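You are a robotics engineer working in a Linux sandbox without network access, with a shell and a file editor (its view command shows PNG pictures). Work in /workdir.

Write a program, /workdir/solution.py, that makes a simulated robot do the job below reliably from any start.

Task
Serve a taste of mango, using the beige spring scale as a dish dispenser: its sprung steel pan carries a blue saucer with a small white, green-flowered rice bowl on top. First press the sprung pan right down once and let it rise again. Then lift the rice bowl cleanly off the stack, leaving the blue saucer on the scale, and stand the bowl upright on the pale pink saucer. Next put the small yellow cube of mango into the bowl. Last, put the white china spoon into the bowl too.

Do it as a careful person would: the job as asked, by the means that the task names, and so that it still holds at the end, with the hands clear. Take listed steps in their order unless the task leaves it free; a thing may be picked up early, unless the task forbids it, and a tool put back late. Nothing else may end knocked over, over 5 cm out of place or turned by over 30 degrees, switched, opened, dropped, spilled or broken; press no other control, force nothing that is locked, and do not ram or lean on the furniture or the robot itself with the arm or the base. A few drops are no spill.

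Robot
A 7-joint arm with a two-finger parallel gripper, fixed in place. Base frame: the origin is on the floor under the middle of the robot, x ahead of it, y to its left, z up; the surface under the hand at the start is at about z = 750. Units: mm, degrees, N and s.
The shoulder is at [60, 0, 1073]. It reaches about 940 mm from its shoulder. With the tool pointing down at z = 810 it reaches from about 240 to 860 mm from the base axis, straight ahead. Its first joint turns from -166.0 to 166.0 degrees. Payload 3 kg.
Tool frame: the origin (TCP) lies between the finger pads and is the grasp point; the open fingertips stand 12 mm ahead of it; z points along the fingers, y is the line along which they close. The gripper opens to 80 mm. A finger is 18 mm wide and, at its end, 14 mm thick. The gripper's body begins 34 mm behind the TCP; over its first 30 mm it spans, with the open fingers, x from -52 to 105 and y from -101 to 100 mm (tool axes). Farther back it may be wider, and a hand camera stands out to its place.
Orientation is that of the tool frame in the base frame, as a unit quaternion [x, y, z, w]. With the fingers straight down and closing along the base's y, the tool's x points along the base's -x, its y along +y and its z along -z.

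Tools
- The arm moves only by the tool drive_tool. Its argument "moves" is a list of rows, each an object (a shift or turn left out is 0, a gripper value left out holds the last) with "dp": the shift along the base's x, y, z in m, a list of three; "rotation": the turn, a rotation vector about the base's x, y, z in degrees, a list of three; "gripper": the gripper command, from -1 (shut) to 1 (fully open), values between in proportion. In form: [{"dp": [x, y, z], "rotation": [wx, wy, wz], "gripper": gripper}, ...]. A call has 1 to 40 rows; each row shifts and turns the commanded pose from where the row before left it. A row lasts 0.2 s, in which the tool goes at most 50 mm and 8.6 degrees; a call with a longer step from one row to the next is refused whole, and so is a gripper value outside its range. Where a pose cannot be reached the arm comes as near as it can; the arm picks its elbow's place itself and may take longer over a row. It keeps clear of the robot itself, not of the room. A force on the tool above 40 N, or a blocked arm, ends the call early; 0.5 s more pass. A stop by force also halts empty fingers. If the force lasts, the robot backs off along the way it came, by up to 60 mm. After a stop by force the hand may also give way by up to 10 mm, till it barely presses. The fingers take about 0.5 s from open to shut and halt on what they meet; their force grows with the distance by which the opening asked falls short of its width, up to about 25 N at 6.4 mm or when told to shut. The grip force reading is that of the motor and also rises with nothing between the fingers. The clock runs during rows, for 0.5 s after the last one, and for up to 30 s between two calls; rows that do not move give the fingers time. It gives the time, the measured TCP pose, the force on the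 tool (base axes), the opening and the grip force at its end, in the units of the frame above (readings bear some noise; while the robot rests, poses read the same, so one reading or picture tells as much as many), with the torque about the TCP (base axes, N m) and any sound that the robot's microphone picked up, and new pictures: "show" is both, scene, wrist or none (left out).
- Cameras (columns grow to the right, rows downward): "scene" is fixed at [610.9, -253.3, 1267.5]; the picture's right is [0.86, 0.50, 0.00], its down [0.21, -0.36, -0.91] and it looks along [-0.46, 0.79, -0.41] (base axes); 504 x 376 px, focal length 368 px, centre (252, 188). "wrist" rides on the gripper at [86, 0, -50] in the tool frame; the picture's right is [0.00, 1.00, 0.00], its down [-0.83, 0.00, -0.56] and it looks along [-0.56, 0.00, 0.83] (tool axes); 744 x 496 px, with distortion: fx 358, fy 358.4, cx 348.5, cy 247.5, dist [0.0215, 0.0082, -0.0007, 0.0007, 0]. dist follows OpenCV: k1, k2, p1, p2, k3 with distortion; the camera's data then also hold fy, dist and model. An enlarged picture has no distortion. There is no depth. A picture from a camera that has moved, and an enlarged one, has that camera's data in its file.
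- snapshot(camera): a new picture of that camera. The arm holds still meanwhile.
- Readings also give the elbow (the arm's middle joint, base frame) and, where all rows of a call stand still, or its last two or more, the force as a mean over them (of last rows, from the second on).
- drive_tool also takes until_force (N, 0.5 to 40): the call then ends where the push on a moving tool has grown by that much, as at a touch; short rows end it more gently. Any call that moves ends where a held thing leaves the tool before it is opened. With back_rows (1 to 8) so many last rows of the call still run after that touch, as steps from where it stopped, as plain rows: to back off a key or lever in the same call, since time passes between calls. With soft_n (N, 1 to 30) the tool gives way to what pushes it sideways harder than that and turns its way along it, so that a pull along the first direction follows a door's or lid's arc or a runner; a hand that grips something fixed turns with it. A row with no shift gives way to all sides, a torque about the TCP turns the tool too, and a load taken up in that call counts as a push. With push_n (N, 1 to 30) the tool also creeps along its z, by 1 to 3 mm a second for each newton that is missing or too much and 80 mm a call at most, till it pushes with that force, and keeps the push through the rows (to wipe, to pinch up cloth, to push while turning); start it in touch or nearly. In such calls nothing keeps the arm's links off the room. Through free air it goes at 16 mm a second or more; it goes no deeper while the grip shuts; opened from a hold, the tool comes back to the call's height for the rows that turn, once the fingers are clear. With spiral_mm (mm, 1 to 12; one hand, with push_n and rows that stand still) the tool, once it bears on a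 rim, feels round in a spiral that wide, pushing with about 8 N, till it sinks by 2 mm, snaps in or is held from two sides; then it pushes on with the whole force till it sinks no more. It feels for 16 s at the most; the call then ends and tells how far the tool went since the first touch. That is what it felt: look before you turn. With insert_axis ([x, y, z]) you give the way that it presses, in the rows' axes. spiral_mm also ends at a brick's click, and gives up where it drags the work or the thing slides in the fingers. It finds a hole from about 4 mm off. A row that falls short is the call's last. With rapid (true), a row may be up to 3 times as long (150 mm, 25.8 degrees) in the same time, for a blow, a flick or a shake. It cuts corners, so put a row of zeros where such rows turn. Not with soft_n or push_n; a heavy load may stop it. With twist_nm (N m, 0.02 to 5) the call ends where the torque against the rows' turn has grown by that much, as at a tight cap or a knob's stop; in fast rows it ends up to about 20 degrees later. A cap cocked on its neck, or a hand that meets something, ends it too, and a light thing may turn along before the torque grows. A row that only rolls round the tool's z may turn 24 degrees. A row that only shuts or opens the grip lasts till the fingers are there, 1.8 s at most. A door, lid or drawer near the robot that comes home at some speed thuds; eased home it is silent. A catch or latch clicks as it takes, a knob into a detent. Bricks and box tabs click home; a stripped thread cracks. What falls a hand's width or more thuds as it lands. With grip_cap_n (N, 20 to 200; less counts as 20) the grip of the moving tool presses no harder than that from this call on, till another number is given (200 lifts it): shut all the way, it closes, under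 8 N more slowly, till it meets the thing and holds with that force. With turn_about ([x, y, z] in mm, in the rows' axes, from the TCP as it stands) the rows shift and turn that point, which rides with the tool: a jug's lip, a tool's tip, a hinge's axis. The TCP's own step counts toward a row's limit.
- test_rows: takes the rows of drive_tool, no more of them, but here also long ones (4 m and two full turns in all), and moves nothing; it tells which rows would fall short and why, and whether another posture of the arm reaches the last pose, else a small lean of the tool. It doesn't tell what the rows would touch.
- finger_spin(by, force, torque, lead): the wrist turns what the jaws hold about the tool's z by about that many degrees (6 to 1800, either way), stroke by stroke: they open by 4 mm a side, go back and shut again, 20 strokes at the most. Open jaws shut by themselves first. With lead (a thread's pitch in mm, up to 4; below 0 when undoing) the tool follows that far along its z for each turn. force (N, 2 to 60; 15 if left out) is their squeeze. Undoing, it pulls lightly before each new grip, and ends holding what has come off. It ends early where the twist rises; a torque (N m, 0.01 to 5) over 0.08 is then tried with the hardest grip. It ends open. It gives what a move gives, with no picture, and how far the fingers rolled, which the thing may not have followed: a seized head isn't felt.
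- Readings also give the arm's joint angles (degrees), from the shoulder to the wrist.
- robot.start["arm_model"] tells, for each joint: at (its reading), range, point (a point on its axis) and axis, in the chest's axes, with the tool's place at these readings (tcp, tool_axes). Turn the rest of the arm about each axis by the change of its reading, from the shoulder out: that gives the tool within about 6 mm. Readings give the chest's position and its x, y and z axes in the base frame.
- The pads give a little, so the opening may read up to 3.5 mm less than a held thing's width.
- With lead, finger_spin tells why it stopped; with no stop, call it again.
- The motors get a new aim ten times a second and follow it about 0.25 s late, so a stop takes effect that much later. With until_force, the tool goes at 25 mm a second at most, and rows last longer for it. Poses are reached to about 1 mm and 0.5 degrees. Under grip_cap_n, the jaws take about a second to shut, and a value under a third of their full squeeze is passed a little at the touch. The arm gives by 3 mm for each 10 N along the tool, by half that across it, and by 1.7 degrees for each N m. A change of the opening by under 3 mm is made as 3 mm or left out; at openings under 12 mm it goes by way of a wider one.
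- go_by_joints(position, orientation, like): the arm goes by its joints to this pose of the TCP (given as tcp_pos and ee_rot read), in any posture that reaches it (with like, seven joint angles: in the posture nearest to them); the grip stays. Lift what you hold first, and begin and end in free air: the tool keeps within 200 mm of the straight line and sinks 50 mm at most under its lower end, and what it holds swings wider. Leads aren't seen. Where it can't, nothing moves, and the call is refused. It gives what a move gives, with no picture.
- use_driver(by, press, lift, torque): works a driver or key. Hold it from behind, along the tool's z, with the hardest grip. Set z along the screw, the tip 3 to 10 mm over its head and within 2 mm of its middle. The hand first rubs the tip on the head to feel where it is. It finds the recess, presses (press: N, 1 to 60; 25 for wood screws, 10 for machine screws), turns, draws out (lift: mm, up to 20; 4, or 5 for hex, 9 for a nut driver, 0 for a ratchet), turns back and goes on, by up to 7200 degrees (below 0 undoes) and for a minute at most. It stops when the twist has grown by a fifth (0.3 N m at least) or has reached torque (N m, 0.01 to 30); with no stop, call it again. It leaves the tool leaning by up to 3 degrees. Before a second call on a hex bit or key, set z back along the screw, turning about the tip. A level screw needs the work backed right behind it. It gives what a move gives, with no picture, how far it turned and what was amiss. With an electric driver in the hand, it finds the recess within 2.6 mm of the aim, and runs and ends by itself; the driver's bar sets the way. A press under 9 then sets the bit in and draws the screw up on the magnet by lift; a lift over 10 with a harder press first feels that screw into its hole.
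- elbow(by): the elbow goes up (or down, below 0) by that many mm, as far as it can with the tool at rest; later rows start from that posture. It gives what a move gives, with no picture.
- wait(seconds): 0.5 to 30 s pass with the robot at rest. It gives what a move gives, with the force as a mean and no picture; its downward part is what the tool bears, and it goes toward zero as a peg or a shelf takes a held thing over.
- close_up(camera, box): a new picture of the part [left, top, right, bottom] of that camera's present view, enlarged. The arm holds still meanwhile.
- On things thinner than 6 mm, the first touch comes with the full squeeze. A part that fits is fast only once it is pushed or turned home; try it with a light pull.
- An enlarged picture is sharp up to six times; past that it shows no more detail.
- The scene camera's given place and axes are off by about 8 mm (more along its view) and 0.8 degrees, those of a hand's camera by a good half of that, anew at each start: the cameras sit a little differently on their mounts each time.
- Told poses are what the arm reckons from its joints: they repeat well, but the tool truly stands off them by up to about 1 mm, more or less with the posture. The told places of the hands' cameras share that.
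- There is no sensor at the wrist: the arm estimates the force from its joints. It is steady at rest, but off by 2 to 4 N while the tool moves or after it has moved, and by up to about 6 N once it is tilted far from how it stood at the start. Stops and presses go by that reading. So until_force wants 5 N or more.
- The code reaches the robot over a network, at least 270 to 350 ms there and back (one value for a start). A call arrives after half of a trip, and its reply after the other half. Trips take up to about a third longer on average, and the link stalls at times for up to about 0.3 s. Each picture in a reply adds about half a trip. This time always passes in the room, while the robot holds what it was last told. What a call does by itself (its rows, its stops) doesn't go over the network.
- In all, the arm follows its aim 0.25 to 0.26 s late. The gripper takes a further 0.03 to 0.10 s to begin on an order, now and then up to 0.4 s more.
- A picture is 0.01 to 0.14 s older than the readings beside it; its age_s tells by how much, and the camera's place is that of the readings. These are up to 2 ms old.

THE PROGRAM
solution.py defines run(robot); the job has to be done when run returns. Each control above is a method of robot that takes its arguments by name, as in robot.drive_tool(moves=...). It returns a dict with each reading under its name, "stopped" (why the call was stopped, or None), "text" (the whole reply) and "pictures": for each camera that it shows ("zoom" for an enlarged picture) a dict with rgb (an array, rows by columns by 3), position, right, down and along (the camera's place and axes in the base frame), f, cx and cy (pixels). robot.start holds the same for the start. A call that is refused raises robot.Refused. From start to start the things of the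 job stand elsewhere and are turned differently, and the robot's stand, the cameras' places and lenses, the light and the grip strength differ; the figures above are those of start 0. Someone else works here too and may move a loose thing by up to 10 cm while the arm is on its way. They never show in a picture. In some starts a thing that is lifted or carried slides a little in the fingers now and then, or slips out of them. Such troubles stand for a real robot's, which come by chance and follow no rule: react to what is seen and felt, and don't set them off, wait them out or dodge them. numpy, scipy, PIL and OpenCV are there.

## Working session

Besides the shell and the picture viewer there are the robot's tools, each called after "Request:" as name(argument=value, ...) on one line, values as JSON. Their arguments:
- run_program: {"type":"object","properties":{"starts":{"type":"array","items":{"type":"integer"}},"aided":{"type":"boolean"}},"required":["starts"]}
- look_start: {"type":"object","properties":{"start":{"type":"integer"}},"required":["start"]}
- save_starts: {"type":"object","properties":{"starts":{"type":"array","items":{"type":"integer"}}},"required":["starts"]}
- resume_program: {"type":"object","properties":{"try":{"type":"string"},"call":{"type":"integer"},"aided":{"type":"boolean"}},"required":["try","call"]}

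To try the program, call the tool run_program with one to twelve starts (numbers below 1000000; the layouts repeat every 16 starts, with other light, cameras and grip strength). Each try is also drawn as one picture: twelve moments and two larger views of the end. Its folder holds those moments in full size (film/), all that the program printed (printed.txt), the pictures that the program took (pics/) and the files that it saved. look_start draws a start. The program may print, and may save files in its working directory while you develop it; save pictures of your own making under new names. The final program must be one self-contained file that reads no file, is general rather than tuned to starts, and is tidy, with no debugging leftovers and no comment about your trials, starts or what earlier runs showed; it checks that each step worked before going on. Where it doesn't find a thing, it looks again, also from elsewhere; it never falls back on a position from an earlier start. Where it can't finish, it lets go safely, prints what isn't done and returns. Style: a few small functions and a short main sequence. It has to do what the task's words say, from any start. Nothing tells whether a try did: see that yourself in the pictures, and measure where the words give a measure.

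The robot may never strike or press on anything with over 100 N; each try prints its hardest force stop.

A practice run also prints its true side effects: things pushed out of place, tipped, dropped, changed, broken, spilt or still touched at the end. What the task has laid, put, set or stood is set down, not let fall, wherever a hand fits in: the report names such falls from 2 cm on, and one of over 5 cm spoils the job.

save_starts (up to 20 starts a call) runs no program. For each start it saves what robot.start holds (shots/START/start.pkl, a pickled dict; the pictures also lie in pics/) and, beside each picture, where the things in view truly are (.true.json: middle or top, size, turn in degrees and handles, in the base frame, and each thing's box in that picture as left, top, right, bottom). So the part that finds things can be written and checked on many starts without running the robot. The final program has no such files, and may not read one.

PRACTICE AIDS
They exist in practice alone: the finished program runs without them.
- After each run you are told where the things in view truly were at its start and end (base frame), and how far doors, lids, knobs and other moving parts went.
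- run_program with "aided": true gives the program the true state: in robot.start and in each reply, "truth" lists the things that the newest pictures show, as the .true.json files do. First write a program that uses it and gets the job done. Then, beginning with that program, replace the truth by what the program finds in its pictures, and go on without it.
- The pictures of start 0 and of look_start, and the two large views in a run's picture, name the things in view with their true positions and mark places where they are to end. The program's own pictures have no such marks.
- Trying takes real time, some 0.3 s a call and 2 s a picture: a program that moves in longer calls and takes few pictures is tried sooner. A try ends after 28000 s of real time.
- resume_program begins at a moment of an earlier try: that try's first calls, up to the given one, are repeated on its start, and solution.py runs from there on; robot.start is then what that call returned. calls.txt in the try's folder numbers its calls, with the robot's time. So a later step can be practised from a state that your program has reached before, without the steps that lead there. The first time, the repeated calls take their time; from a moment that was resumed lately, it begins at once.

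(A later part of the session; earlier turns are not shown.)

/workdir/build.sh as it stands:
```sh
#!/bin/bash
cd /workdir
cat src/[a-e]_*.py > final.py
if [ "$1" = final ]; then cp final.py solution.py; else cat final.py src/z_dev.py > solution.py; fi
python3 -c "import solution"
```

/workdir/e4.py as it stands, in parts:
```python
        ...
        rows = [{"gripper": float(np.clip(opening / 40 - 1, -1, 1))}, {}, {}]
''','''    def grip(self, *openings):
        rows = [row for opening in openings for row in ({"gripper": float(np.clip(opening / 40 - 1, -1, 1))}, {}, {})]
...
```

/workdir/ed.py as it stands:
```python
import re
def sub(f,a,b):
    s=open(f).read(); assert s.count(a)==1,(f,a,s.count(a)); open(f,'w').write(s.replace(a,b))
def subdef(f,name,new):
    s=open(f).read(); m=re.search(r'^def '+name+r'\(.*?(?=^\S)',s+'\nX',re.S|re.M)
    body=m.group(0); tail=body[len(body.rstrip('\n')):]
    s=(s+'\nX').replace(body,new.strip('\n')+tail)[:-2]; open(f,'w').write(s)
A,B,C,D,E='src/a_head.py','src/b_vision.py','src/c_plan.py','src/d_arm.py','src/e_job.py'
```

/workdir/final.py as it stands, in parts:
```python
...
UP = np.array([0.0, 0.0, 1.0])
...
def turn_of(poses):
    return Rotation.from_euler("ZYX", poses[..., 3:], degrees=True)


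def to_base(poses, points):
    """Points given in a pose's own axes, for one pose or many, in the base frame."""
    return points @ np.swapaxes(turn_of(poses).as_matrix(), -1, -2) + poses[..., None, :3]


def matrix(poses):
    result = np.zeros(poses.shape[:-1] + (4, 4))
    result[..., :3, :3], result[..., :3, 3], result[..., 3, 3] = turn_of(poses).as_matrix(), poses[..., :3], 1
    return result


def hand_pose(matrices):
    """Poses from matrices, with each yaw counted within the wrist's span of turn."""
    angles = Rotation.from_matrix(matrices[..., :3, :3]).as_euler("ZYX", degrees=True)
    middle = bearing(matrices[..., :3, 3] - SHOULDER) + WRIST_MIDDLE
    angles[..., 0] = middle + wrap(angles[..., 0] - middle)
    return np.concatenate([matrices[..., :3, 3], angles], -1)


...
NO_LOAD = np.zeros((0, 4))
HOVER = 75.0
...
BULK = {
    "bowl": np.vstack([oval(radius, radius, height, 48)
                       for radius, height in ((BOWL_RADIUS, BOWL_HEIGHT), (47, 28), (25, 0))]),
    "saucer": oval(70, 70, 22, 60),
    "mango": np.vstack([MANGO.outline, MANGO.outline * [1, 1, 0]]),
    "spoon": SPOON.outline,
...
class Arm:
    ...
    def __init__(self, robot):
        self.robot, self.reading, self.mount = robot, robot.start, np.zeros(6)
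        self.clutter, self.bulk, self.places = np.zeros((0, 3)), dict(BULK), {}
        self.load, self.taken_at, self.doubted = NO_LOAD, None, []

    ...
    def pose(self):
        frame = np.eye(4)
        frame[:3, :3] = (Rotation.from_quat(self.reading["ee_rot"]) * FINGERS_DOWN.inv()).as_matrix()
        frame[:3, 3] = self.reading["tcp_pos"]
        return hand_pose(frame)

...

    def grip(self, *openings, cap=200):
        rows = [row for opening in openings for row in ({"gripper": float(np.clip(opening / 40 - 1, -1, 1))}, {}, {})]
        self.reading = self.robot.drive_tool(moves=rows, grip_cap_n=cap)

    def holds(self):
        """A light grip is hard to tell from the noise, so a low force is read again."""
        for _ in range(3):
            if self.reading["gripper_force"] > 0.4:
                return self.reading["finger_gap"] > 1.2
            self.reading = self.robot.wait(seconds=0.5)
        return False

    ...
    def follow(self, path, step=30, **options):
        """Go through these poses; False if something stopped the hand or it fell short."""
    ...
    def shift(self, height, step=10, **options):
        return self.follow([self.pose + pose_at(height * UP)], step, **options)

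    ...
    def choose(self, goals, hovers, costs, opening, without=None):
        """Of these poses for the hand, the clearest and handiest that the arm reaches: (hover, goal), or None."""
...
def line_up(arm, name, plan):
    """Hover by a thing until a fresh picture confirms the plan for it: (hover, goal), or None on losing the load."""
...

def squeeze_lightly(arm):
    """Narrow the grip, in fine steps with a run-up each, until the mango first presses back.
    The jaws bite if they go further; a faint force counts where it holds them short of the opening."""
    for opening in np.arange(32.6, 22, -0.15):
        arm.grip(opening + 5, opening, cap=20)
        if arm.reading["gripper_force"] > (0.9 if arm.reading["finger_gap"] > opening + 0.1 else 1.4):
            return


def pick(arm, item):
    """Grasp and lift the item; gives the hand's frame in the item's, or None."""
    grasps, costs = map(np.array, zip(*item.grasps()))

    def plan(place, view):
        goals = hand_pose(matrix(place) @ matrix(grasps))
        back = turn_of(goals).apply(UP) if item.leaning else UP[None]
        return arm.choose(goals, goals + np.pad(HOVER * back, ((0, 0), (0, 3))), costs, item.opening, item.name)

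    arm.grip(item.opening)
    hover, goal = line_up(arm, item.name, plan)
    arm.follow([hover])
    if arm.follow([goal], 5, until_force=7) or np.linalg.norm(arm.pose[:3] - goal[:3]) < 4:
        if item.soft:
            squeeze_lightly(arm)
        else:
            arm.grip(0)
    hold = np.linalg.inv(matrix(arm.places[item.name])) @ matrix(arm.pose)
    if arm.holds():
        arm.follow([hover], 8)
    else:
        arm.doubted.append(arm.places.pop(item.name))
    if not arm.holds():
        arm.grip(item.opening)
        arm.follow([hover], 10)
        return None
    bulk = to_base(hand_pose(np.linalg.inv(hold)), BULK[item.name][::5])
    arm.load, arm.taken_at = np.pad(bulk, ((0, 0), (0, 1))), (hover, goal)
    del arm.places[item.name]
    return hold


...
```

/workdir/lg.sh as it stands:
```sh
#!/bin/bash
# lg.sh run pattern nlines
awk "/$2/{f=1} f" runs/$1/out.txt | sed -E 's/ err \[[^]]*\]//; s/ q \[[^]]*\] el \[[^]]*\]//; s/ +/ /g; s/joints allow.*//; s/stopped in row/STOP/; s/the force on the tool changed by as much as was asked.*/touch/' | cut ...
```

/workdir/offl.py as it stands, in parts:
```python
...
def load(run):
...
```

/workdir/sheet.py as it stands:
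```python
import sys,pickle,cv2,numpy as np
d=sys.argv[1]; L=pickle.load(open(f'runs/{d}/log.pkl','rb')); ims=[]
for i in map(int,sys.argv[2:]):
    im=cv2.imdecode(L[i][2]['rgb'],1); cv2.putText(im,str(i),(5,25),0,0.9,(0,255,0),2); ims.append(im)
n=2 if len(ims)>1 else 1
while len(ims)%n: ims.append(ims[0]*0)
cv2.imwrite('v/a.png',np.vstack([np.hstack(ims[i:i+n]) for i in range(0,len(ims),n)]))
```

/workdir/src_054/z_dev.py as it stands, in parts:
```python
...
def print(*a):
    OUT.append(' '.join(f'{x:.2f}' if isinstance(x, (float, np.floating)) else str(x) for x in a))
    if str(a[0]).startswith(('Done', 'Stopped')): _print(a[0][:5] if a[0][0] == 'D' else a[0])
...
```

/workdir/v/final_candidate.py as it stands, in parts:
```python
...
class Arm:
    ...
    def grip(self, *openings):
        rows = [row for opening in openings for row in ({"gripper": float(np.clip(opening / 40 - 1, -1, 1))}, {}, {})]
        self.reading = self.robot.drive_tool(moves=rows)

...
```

```bash
cd /workdir; ./build.sh final; for f in runs/061*/steps.txt; do echo "# $f"; grep -B1 "DENT\|LOST" $f | cut -c1-300 | head -12; done
```

```text
# runs/061_start1/steps.txt
70 28.88:28.8/0.0 28.73:28.8/0.1 28.58:28.8/0.1 28.43:28.1/0.4 28.28:28.1/0.5 28.13:28.1/0.1 27.98:28.1/0.0 27.83:28.1/0.2 27.68:28.1/0.1 27.53:27.8/2.4 -> [1.8]
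71 28.82:28.8/0.1 28.67:28.8/0.0 28.52:28.8/0.0 28.37:28.1/1.0 -> [0.2, 0.1, 0.1, 0.0, 0.1, 0.0] LOST
# runs/061_start11/steps.txt
8 29.18:28.8/0.1 29.03:28.8/0.1 28.88:28.8/0.0 28.73:28.8/0.1 28.58:28.8/0.1 28.43:28.8/0.0 28.28:27.9/0.1 28.13:27.9/0.3 27.98:27.9/0.1 27.83:27.9/0.0 27.68:27.9/0.0 27.53:27.9/2.3 -> [1.7]
9 29.22:29.7/0.0 29.07:28.6/0.0 28.92:28.6/0.1 28.77:28.6/0.1 28.62:28.6/0.2 28.47:28.6/0.0 28.32:28.6/0.1 28.17:27.9/0.6 28.02:27.9/0.9 -> [0.1, 0.0, 0.1, 0.2, 0.1, 0.1] LOST
--
17 29.15:28.8/0.1 29.00:28.8/0.1 28.85:28.8/0.0 28.70:28.8/0.0 28.55:28.8/0.1 28.40:28.8/0.0 28.25:27.9/0.2 28.10:27.9/0.1 27.95:27.9/0.0 27.80:27.9/0.1 27.65:27.9/0.0 27.50:27.9/0.0 27.35:27.9/2.6 -> [2.3]
18 29.11:28.6/0.1 28.96:28.6/0.0 28.81:28.6/0.0 28.66:28.6/0.1 28.51:28.6/0.1 28.36:28.6/0.0 28.21:28.6/0.0 28.06:27.7/0.8 27.91:27.9/0.3 27.76:28.2/0.0 27.61:27.5/0.0 27.46:27.5/0.1 27.31:27.5/0.0 27.16:27.5/0.2 27.01:26.6/0.0 26.86:26.6/0.0 26.71:26.6/0.1 26.56:26.6/0.2 26.41:26.6/0.0 26.26:26.6/0
--
28 26.25:26.0/0.1 26.10:26.0/0.0 25.95:26.0/0.1 25.80:26.0/0.0 25.65:26.0/0.0 25.50:26.0/0.1 25.35:25.3/1.1 -> [1.4, 1.2, 1.2, 1.3, 1.1, 0.7]
29 26.35:26.4/0.1 26.20:26.4/0.0 26.05:26.4/0.0 25.90:26.4/0.0 25.75:25.5/0.9 -> [0.3, 0.0, 0.0, 0.1, 0.0, 0.1] LOST
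--
65 26.39:26.4/0.1 26.24:26.4/0.1 26.09:26.4/0.1 25.94:26.4/0.1 25.79:25.3/0.7 25.64:25.5/0.4 25.49:25.5/0.0 25.34:25.5/0.0 25.19:25.5/0.1 25.04:25.5/0.0 24.89:25.1/1.4 -> [2.0, 2.7, 2.5, 2.7, 2.3, 2.4]
66 26.36:26.4/0.1 26.21:26.4/0.1 26.06:26.4/0.1 25.91:26.4/0.0 25.76:25.5/0.6 25.61:25.5/1.2 -> [0.1, 0.1, 0.2, 0.1, 0.1, 0.0] LOST
# runs/061_start13/steps.txt
27 29.29:28.8/0.1 29.14:28.8/0.1 28.99:28.8/0.1 28.84:28.8/0.1 28.69:28.8/0.1 28.54:28.8/0.0 28.39:28.8/0.0 28.24:28.1/1.1 -> [0.6, 0.9, 0.8, 1.1, 0.4, 0.4]
28 29.17:29.0/0.0 29.02:29.0/0.1 28.87:29.0/0.1 28.72:29.0/0.0 28.57:29.0/0.1 28.42:28.1/0.9 -> [0.3, 0.0, 0.0, 0.0, 0.0, 0.0] LOST
# runs/061_start15/steps.txt
0 32.42:32.0/0.0 32.27:32.0/0.0 32.12:32.0/0.1 31.97:32.0/0.0 31.82:32.0/0.1 31.67:32.0/0.1 31.52:32.0/0.1 31.37:31.1/0.1 31.22:31.1/0.0 31.07:31.1/0.1 30.92:31.1/0.1 30.77:31.1/0.1 30.62:31.1/0.0 30.47:29.9/0.2 30.32:29.9/0.1 30.17:29.9/0.1 30.02:29.9/0.0 29.87:29.9/0.0 29.72:29.9/0.0 29.57:29.9/0.
```

```bash
cd /workdir; ./lg.sh 061_start15 "SURVEY" 400 200 | grep -v "^grip [0-9.]*: [0-9.]* 0.[012]$" | cut -c1-330 | head -40; python3 sheet.py 061_start15 $(python3 -c "
import pickle; n=len(pickle.load(open('runs/061_start15/log.pkl','rb'))); print(*range(5,min(n,9)))")
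```

```text
SURVEY [-0.7 -3.9 -2.7 -0.4 -0.1 -0. ] {'saucer': array([608.2, 135.1, 750. , 0. , 0. , 0. ]), 'mango': array([348.9, 429.5, 750. , 156.3, 0. , 0. ]), 'spoon': array([198.7, 655. , 750. , 62.6, 0. , 0
choose [343.4 432. 772. 156.3 45. 0. ] gap [-1.4]
t61.7 go(1) [294.8 453.3 825. 156.3 45. 0. ] F [-2.8, 2.1, 3.0] gap 48.1 0.1 
look #5
 search mango0 130: [348.2 427.4 750. 157.3] 0.85; [463.1 394.9 750. 161.3] 0.15
 search mango1 130: [347. 426.1 750. 157.1] 0.62; [464.6 416.9 750. 35. ] 0.13
 search mango2 130: [347.3 426.4 750. 156.6] 0.66; [462.3 417. 750. 47.1] 0.19
choose [348.2 427.4 772. 157.3 45. 0. ] gap [-0.3]
t65.4 go(1) [299.3 447.9 825. 157.3 45. 0. ] F [-3.1, 1.5, 1.4] gap 48.1 0.1 
t68.3 go(1) [348.2 427.4 772. 157.3 45. 0. ] F [-1.2, 1.1, 2.8] gap 48.1 0.0 STOP 10: touch
t80.1 go(1) [299.3 447.9 825. 157.3 45. 0. ] F [-0.7, -0.4, 2.3] gap 48.1 0.1 
== pick mango: False
t90.5 go(8) [ 522.4 201.7 1190. 65.1 15. 0. ] F [-1.4, 1.6, -1.0] gap 48.1 0.0 
look #6
t94.2 go(1) [ 314.2 362.9 1190. 23.1 10. 0. ] F [-1.0, 2.1, 0.8] gap 48.1 0.2 
look #7
t99.7 go(1) [ 299.6 542.8 1190. 138.1 15. 0. ] F [-1.3, 2.0, 0.8] gap 48.1 0.0 
look #8
t104.2 go(1) [ 67.2 556. 1190. 43.1 15. 0. ] F [0.8, 0.5, -1.0] gap 48.1 0.0 
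look #9
t106.0 elbow F [0.8, 0.8, -0.9] gap 48.1 0.1 
 search mango0 560: [347.9 429. 750. 156.5] 0.68; [179.6 828.1 750. 136.3] 0.33
 search mango1 560: [349.3 427.4 750. 155.4] 0.62; [251.9 658.2 750. 133. ] 0.35
 search mango2 560: [347.8 424.1 750. 66.9] 0.56; [252.9 655.4 750. 134.5] 0.34
 search mango0 560: [348.7 429. 750. 155.9] 0.81; [391.5 833.1 750. 50.6] 0.33
 search mango1 560: [348.4 429.1 750. 156.8] 0.83; [318.7 238.5 750. 45.3] 0.33
 search mango2 560: [348.1 428.1 750. 157.6] 0.79; [388.5 824.5 750. 143.9] 0.35
 search mango0 560: [348.5 428.9 750. 157.9] 0.82; [568.6 789.2 750. 56.8] 0.28
 search mango1 560: [348.3 428.4 750. 157.6] 0.82; [570.3 788.6 750. 52.5] 0.37
 search mango2 560: [347.1 429.3 750. 158. ] 0.65; [569.6 785. 750. 138.8] 0.29
 search mango0 560: [348.7 428.7 750. 155.7] 0.65; [871.3 494.2 750. 47.4] 0.30
 search mango1 560: [346.5 429.3 750. 154.8] 0.55; [263.4 509.3 750. 41.4] 0.29
 search mango2 560: [345.2 429.2 750. 155.3] 0.59; [262.3 510.2 750. 44.8] 0.28
== located mango [348.4 429.1 750. 156.8 0. 0. ]
choose [348.4 429.1 772. 156.8 45. 0. ] gap [-2.]
t123.4 go(1) [299.6 450. 825. 156.8 45. 0. ] F [-2.2, 0.3, 1.6] gap 48.1 0.0 
look #10
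 search mango0 130: [348.4 427.5 750. 156.7] 0.85; [288.3 473.3 750. 61.1] 0.15
 search mango1 130: [347.2 426.2 750. 156.7] 0.71; [282.9 476. 750. 59.8] 0.25
 search mango2 130: [348.1 426.3 750. 155.7] 0.67; [460.1 418.2 750. 22.2] 0.14
```

View /workdir/runs/061_start15/film.png

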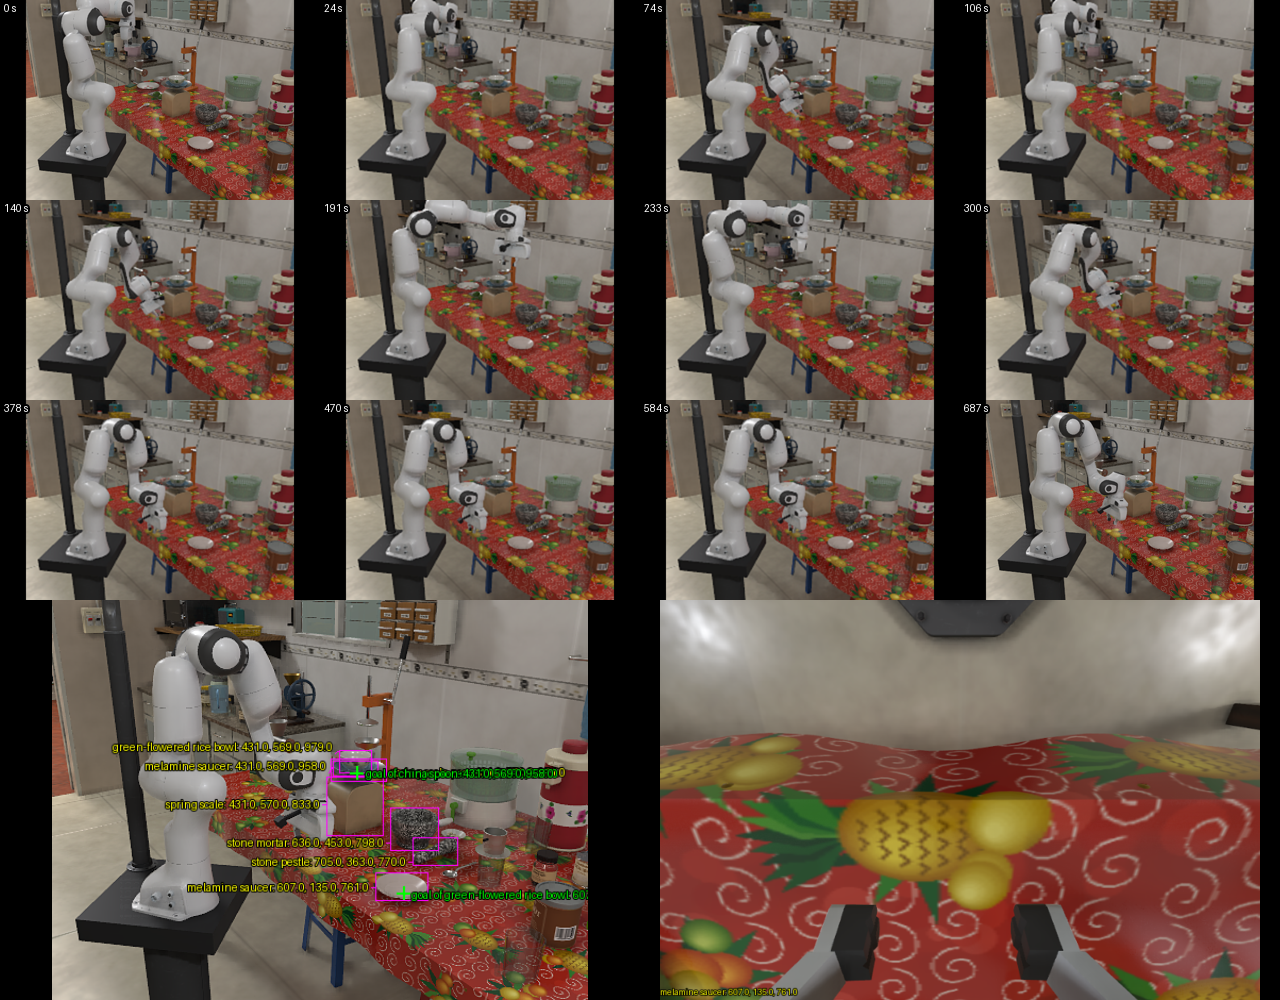

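```bash
cd /workdir && cat > e11.py <<'EOF'
from ed import *
sub(D,'''    def grip(self, *openings, cap=200):''','''    def grip(self, *openings):''')
sub(D,'''drive_tool(moves=rows, grip_cap_n=cap)''','''drive_tool(moves=rows)''')
sub(D,'''    def holds(self):''','''    def holds(self, least=0.25):''')
sub(D,'''self.reading["gripper_force"] > 0.4:''','''self.reading["gripper_force"] > least:''')
sub(D,'''self.load, self.taken_at, self.doubted = NO_LOAD, None, []''','''self.load, self.taken_at, self.doubted, self.blocked = NO_LOAD, None, [], []''')
subdef(E,'squeeze_lightly','''
def squeeze_lightly(arm):
    """Narrow the grip, in fine steps with a run-up each, until the mango first presses back; any more would dent it."""
    for opening in np.arange(32.6, 22, -0.15):
        arm.grip(opening + 5, opening)
        if arm.reading["gripper_force"] > 0.75:
            return


def take_hold(arm, item, goal):
    """Go in, grip and try the grip with a small lift; gives the hand's frame in the item's, or None."""
    if not arm.follow([goal], 5, until_force=7) and np.linalg.norm(arm.pose[:3] - goal[:3]) > 4:
        arm.blocked.append(goal)
        return None
    if item.soft:
        squeeze_lightly(arm)
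    else:
        arm.grip(0)
    if not arm.holds():
        arm.doubted.append(arm.places.pop(item.name))
        return None
    hold = np.linalg.inv(matrix(arm.places[item.name])) @ matrix(arm.pose)
    arm.shift(8)
    return hold if arm.holds(0.55) else None
''')
subdef(E,'pick','''
def pick(arm, item):
    """Grasp and lift the item, shunning grasps that were blocked; gives the hand's frame in the item's, or None."""
    grasps, costs = map(np.array, zip(*item.grasps()))

    def plan(place, view):
        goals = hand_pose(matrix(place) @ matrix(grasps))
        back = turn_of(goals).apply(UP) if item.leaning else UP[None]
        shunned = sum(30 * (abs(goals - pose).sum(1) < 30) for pose in arm.blocked)
        return arm.choose(goals, goals + np.pad(HOVER * back, ((0, 0), (0, 3))), costs + shunned, item.opening, item.name)

    arm.grip(item.opening)
    hover, goal = line_up(arm, item.name, plan)
    arm.follow([hover])
    hold = take_hold(arm, item, goal)
    if hold is not None:
        arm.follow([hover], 8)
    if hold is None or not arm.holds():
        arm.grip(item.opening)
        arm.follow([hover], 10)
        return None
    bulk = to_base(hand_pose(np.linalg.inv(hold)), BULK[item.name][::5])
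    arm.load, arm.taken_at = np.pad(bulk, ((0, 0), (0, 1))), (hover, goal)
    del arm.places[item.name]
    return hold
''')
EOF
python3 e11.py && ./build.sh && awk 'length>125' final.py; python3 -m pyflakes final.py 2>/dev/null; sed -n '/^def squeeze_lightly/,/^def let_go/p' final.py | head -30
```

```text
def squeeze_lightly(arm):
    """Narrow the grip, in fine steps with a run-up each, until the mango first presses back; any more would dent it."""
    for opening in np.arange(32.6, 22, -0.15):
        arm.grip(opening + 5, opening)
        if arm.reading["gripper_force"] > 0.75:
            return


def take_hold(arm, item, goal):
    """Go in, grip and try the grip with a small lift; gives the hand's frame in the item's, or None."""
    if not arm.follow([goal], 5, until_force=7) and np.linalg.norm(arm.pose[:3] - goal[:3]) > 4:
        arm.blocked.append(goal)
        return None
    if item.soft:
        squeeze_lightly(arm)
    else:
        arm.grip(0)
    if not arm.holds():
        arm.doubted.append(arm.places.pop(item.name))
        return None
    hold = np.linalg.inv(matrix(arm.places[item.name])) @ matrix(arm.pose)
    arm.shift(8)
    return hold if arm.holds(0.55) else None


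def pick(arm, item):
    """Grasp and lift the item, shunning grasps that were blocked; gives the hand's frame in the item's, or None."""
    grasps, costs = map(np.array, zip(*item.grasps()))

    def plan(place, view):
```

Request:
run_program(starts=[320009,330002,340012,350005,360004,370014,380006,390008], aided=true)

```text
start 320009: the program ran to its end; ended at 324 s after 158 calls; force stops 0; side effects: none; picture: runs/062_start320009/film.png
truly, at the start (base frame, mm): spring scale pan middle [424.0, 636.0, 951.0], slid to 2.2 (shut 0.0, open 22.0); green-flowered rice bowl middle [424.0, 636.0, 979.0], turned -135.0 degrees; melamine saucer middle [458.0, 233.0, 761.0], turned 48.0 degrees; mango piece middle [241.0, 459.0, 762.0], turned 62.0 degrees; china spoon middle [234.0, 723.0, 757.0], turned 120.0 degrees; melamine saucer middle [424.0, 636.0, 958.0], turned -135.0 degrees
truly, at the end (base frame, mm): spring scale pan middle [424.0, 637.0, 952.0], slid to 0.6 (shut 0.0, open 22.0); green-flowered rice bowl middle [459.0, 233.0, 782.0], turned -134.0 degrees; melamine saucer middle [458.0, 233.0, 761.0], turned 48.0 degrees; mango piece middle [458.0, 230.0, 770.0], turned 60.0 degrees; china spoon middle [467.0, 218.0, 802.0], turned 122.0 degrees; melamine saucer middle [424.0, 637.0, 960.0], turned -135.0 degrees
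truly, parts that move: spring scale pan slides from 0 (shut) to 22 (open) mm: 2.2 at the start, 0.6 to 22 on the way, 0.6 at the end; spring scale needle turns from 0 (shut) to 360 (open) degrees: 35.2 at the start, 35.2 to 35.2 on the way, 35.2 at the end; salad spinner crank turns from 0 (shut) to 360 (open) degrees: 0 at the start, 0 to 0 on the way, 0 at the end
Done:
SLIP z839, pick spoon no

start 330002: the program ran to its end; ended at 232 s after 122 calls; force stops 0; side effects: none; picture: runs/062_start330002/film.png
truly, at the start (base frame, mm): spring scale pan middle [318.0, 601.0, 951.0], slid to 2.2 (shut 0.0, open 22.0); green-flowered rice bowl middle [318.0, 601.0, 979.0], turned -135.0 degrees; melamine saucer middle [252.0, 309.0, 761.0], turned 69.0 degrees; mango piece middle [172.0, 651.0, 762.0], turned 54.0 degrees; china spoon middle [28.0, 529.0, 757.0], turned -9.0 degrees; melamine saucer middle [318.0, 601.0, 958.0], turned -135.0 degrees
truly, at the end (base frame, mm): spring scale pan middle [318.0, 601.0, 952.0], slid to 0.6 (shut 0.0, open 22.0); green-flowered rice bowl middle [254.0, 310.0, 782.0], turned -128.0 degrees; melamine saucer middle [252.0, 309.0, 761.0], turned 69.0 degrees; mango piece middle [248.0, 313.0, 772.0], turned 56.0 degrees; china spoon middle [237.0, 315.0, 802.0], turned -13.0 degrees; melamine saucer middle [318.0, 601.0, 960.0], turned -135.0 degrees; spring scale needle middle [270.0, 644.0, 857.0], turned to 10.0 degrees (shut 0.0, open 360.0); spring scale middle [318.0, 601.0, 833.0], turned -135.0 degrees
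truly, parts that move: spring scale pan slides from 0 (shut) to 22 (open) mm: 2.2 at the start, 0.6 to 22 on the way, 0.6 at the end; spring scale needle turns from 0 (shut) to 360 (open) degrees: 35.2 at the start, 10 to 356.4 on the way, 10 at the end; salad spinner crank turns from 0 (shut) to 360 (open) degrees: 0 at the start, 0 to 0 on the way, 0 at the end
Done:
locate bowl

start 340012: the program ran to its end; ended at 292 s after 141 calls; force stops 0; side effects: none; picture: runs/062_start340012/film.png
truly, at the start (base frame, mm): spring scale pan middle [389.0, 601.0, 951.0], slid to 2.2 (shut 0.0, open 22.0); green-flowered rice bowl middle [389.0, 601.0, 979.0], turned -135.0 degrees; melamine saucer middle [478.0, 216.0, 761.0], turned -106.0 degrees; mango piece middle [301.0, 658.0, 762.0], turned 146.0 degrees; china spoon middle [179.0, 771.0, 757.0], turned -65.0 degrees; melamine saucer middle [389.0, 601.0, 958.0], turned -135.0 degrees
truly, at the end (base frame, mm): spring scale pan middle [389.0, 601.0, 952.0], slid to 0.6 (shut 0.0, open 22.0); green-flowered rice bowl middle [476.0, 217.0, 782.0], turned -135.0 degrees; melamine saucer middle [478.0, 216.0, 761.0], turned -106.0 degrees; mango piece middle [479.0, 219.0, 770.0], turned 165.0 degrees; china spoon middle [467.0, 232.0, 803.0], turned -64.0 degrees; melamine saucer middle [389.0, 601.0, 960.0], turned -135.0 degrees; spring scale needle middle [341.0, 644.0, 857.0], turned to 10.0 degrees (shut 0.0, open 360.0); spring scale middle [389.0, 601.0, 833.0], turned -135.0 degrees
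truly, parts that move: spring scale pan slides from 0 (shut) to 22 (open) mm: 2.2 at the start, 0.6 to 22 on the way, 0.6 at the end; spring scale needle turns from 0 (shut) to 360 (open) degrees: 35.2 at the start, 10 to 35.2 on the way, 10 at the end; salad spinner crank turns from 0 (shut) to 360 (open) degrees: 0 at the start, 0 to 0 on the way, 0 at the end
Done:

start 350005: the program ran to its end; ended at 298 s after 143 calls; force stops 0; side effects: none; picture: runs/062_start350005/film.png
truly, at the start (base frame, mm): spring scale pan middle [460.0, 601.0, 951.0], slid to 2.2 (shut 0.0, open 22.0); green-flowered rice bowl middle [460.0, 601.0, 979.0], turned -135.0 degrees; melamine saucer middle [513.0, 325.0, 761.0], turned 140.0 degrees; mango piece middle [296.0, 705.0, 762.0], turned 37.0 degrees; china spoon middle [276.0, 617.0, 757.0], turned -26.0 degrees; melamine saucer middle [460.0, 601.0, 958.0], turned -135.0 degrees
truly, at the end (base frame, mm): spring scale pan middle [460.0, 601.0, 952.0], slid to 0.6 (shut 0.0, open 22.0); green-flowered rice bowl middle [513.0, 323.0, 782.0], turned -132.0 degrees; melamine saucer middle [513.0, 325.0, 761.0], turned 140.0 degrees; mango piece middle [510.0, 322.0, 770.0], turned 23.0 degrees; china spoon middle [495.0, 326.0, 803.0], turned -27.0 degrees; melamine saucer middle [460.0, 601.0, 960.0], turned -135.0 degrees; spring scale needle middle [412.0, 644.0, 857.0], turned to 10.0 degrees (shut 0.0, open 360.0)
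truly, parts that move: spring scale pan slides from 0 (shut) to 22 (open) mm: 2.2 at the start, 0.6 to 22 on the way, 0.6 at the end; spring scale needle turns from 0 (shut) to 360 (open) degrees: 35.2 at the start, 10 to 356.4 on the way, 10 at the end; salad spinner crank turns from 0 (shut) to 360 (open) degrees: 0 at the start, 0 to 0 on the way, 0 at the end
Done:

start 360004: the program ran to its end; ended at 305 s after 141 calls; force stops 0; side effects: none; picture: runs/062_start360004/film.png
truly, at the start (base frame, mm): spring scale pan middle [353.0, 566.0, 951.0], slid to 2.2 (shut 0.0, open 22.0); green-flowered rice bowl middle [353.0, 566.0, 979.0], turned -135.0 degrees; melamine saucer middle [441.0, 181.0, 761.0], turned -11.0 degrees; mango piece middle [59.0, 583.0, 762.0], turned -74.0 degrees; china spoon middle [163.0, 682.0, 757.0], turned 179.0 degrees; melamine saucer middle [353.0, 566.0, 958.0], turned -135.0 degrees
truly, at the end (base frame, mm): spring scale pan middle [353.0, 566.0, 952.0], slid to 0.6 (shut 0.0, open 22.0); green-flowered rice bowl middle [441.0, 181.0, 782.0], turned -134.0 degrees; melamine saucer middle [441.0, 181.0, 761.0], turned -11.0 degrees; mango piece middle [444.0, 180.0, 770.0], turned -73.0 degrees; china spoon middle [459.0, 182.0, 802.0], turned -179.0 degrees; melamine saucer middle [353.0, 566.0, 960.0], turned -135.0 degrees; spring scale middle [353.0, 566.0, 833.0], turned -135.0 degrees
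truly, parts that move: spring scale pan slides from 0 (shut) to 22 (open) mm: 2.2 at the start, 0.6 to 22 on the way, 0.6 at the end; spring scale needle turns from 0 (shut) to 360 (open) degrees: 35.2 at the start, 35.2 to 35.2 on the way, 35.2 at the end; salad spinner crank turns from 0 (shut) to 360 (open) degrees: 0 at the start, 0 to 0 on the way, 0 at the end; salad spinner lid turns from 0 (shut) to 100 (open) degrees: -0 at the start, -0 to -0 on the way, -0 at the end
Done:

start 370014: the program ran to its end; ended at 293 s after 141 calls; force stops 0; side effects: none; picture: runs/062_start370014/film.png
truly, at the start (base frame, mm): spring scale pan middle [424.0, 636.0, 951.0], slid to 2.2 (shut 0.0, open 22.0); green-flowered rice bowl middle [424.0, 636.0, 979.0], turned -135.0 degrees; melamine saucer middle [518.0, 230.0, 761.0], turned 99.0 degrees; mango piece middle [515.0, 434.0, 762.0], turned 37.0 degrees; china spoon middle [182.0, 634.0, 757.0], turned -3.0 degrees; melamine saucer middle [424.0, 636.0, 958.0], turned -135.0 degrees
truly, at the end (base frame, mm): spring scale pan middle [424.0, 637.0, 952.0], slid to 0.6 (shut 0.0, open 22.0); green-flowered rice bowl middle [521.0, 228.0, 782.0], turned -135.0 degrees; melamine saucer middle [518.0, 230.0, 761.0], turned 99.0 degrees; mango piece middle [522.0, 228.0, 770.0], turned 34.0 degrees; china spoon middle [505.0, 233.0, 803.0], turned 1.0 degrees; melamine saucer middle [424.0, 636.0, 960.0], turned -135.0 degrees
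truly, parts that move: spring scale pan slides from 0 (shut) to 22 (open) mm: 2.2 at the start, 0.6 to 22 on the way, 0.6 at the end; spring scale needle turns from 0 (shut) to 360 (open) degrees: 35.2 at the start, 9.9 to 356.4 on the way, 9.9 at the end; salad spinner crank turns from 0 (shut) to 360 (open) degrees: 0 at the start, 0 to 0 on the way, 0 at the end
Done:

start 380006: the program ran to its end; ended at 286 s after 142 calls; force stops 0; side effects: none; picture: runs/062_start380006/film.png
truly, at the start (base frame, mm): spring scale pan middle [424.0, 566.0, 951.0], slid to 2.2 (shut 0.0, open 22.0); green-flowered rice bowl middle [424.0, 566.0, 979.0], turned -135.0 degrees; melamine saucer middle [439.0, 196.0, 761.0], turned 161.0 degrees; mango piece middle [288.0, 582.0, 762.0], turned 54.0 degrees; china spoon middle [263.0, 373.0, 757.0], turned -7.0 degrees; melamine saucer middle [424.0, 566.0, 958.0], turned -135.0 degrees
truly, at the end (base frame, mm): spring scale pan middle [424.0, 566.0, 952.0], slid to 0.6 (shut 0.0, open 22.0); green-flowered rice bowl middle [437.0, 195.0, 782.0], turned -132.0 degrees; melamine saucer middle [439.0, 196.0, 761.0], turned 161.0 degrees; mango piece middle [434.0, 195.0, 770.0], turned 40.0 degrees; china spoon middle [420.0, 197.0, 803.0], turned -13.0 degrees; melamine saucer middle [424.0, 566.0, 960.0], turned -135.0 degrees; spring scale needle middle [376.0, 608.0, 857.0], turned to 10.0 degrees (shut 0.0, open 360.0); spring scale middle [424.0, 566.0, 833.0], turned -135.0 degrees
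truly, parts that move: spring scale pan slides from 0 (shut) to 22 (open) mm: 2.2 at the start, 0.6 to 22 on the way, 0.6 at the end; spring scale needle turns from 0 (shut) to 360 (open) degrees: 35.2 at the start, 10 to 356.4 on the way, 10 at the end; salad spinner crank turns from 0 (shut) to 360 (open) degrees: 0 at the start, 0 to 0 on the way, 0 at the end
Done:

start 390008: the program ran to its end; ended at 239 s after 117 calls; force stops 0; side effects: none; picture: runs/062_start390008/film.png
truly, at the start (base frame, mm): spring scale pan middle [354.0, 636.0, 951.0], slid to 2.2 (shut 0.0, open 22.0); green-flowered rice bowl middle [354.0, 636.0, 979.0], turned -135.0 degrees; melamine saucer middle [472.0, 314.0, 761.0], turned -53.0 degrees; mango piece middle [307.0, 451.0, 762.0], turned -30.0 degrees; china spoon middle [38.0, 734.0, 757.0], turned -115.0 degrees; melamine saucer middle [354.0, 636.0, 958.0], turned -135.0 degrees
truly, at the end (base frame, mm): spring scale pan middle [354.0, 637.0, 952.0], slid to 0.6 (shut 0.0, open 22.0); green-flowered rice bowl middle [473.0, 314.0, 782.0], turned -134.0 degrees; melamine saucer middle [473.0, 314.0, 761.0], turned -53.0 degrees; mango piece middle [474.0, 314.0, 770.0], turned -29.0 degrees; china spoon middle [484.0, 329.0, 802.0], turned -108.0 degrees; melamine saucer middle [354.0, 637.0, 960.0], turned -135.0 degrees; spring scale middle [354.0, 637.0, 833.0], turned -135.0 degrees
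truly, parts that move: spring scale pan slides from 0 (shut) to 22 (open) mm: 2.2 at the start, 0.6 to 22 on the way, 0.6 at the end; spring scale needle turns from 0 (shut) to 360 (open) degrees: 35.2 at the start, 35.2 to 35.2 on the way, 35.2 at the end; salad spinner crank turns from 0 (shut) to 360 (open) degrees: 0 at the start, 0 to 0 on the way, 0 at the end
Done:
```

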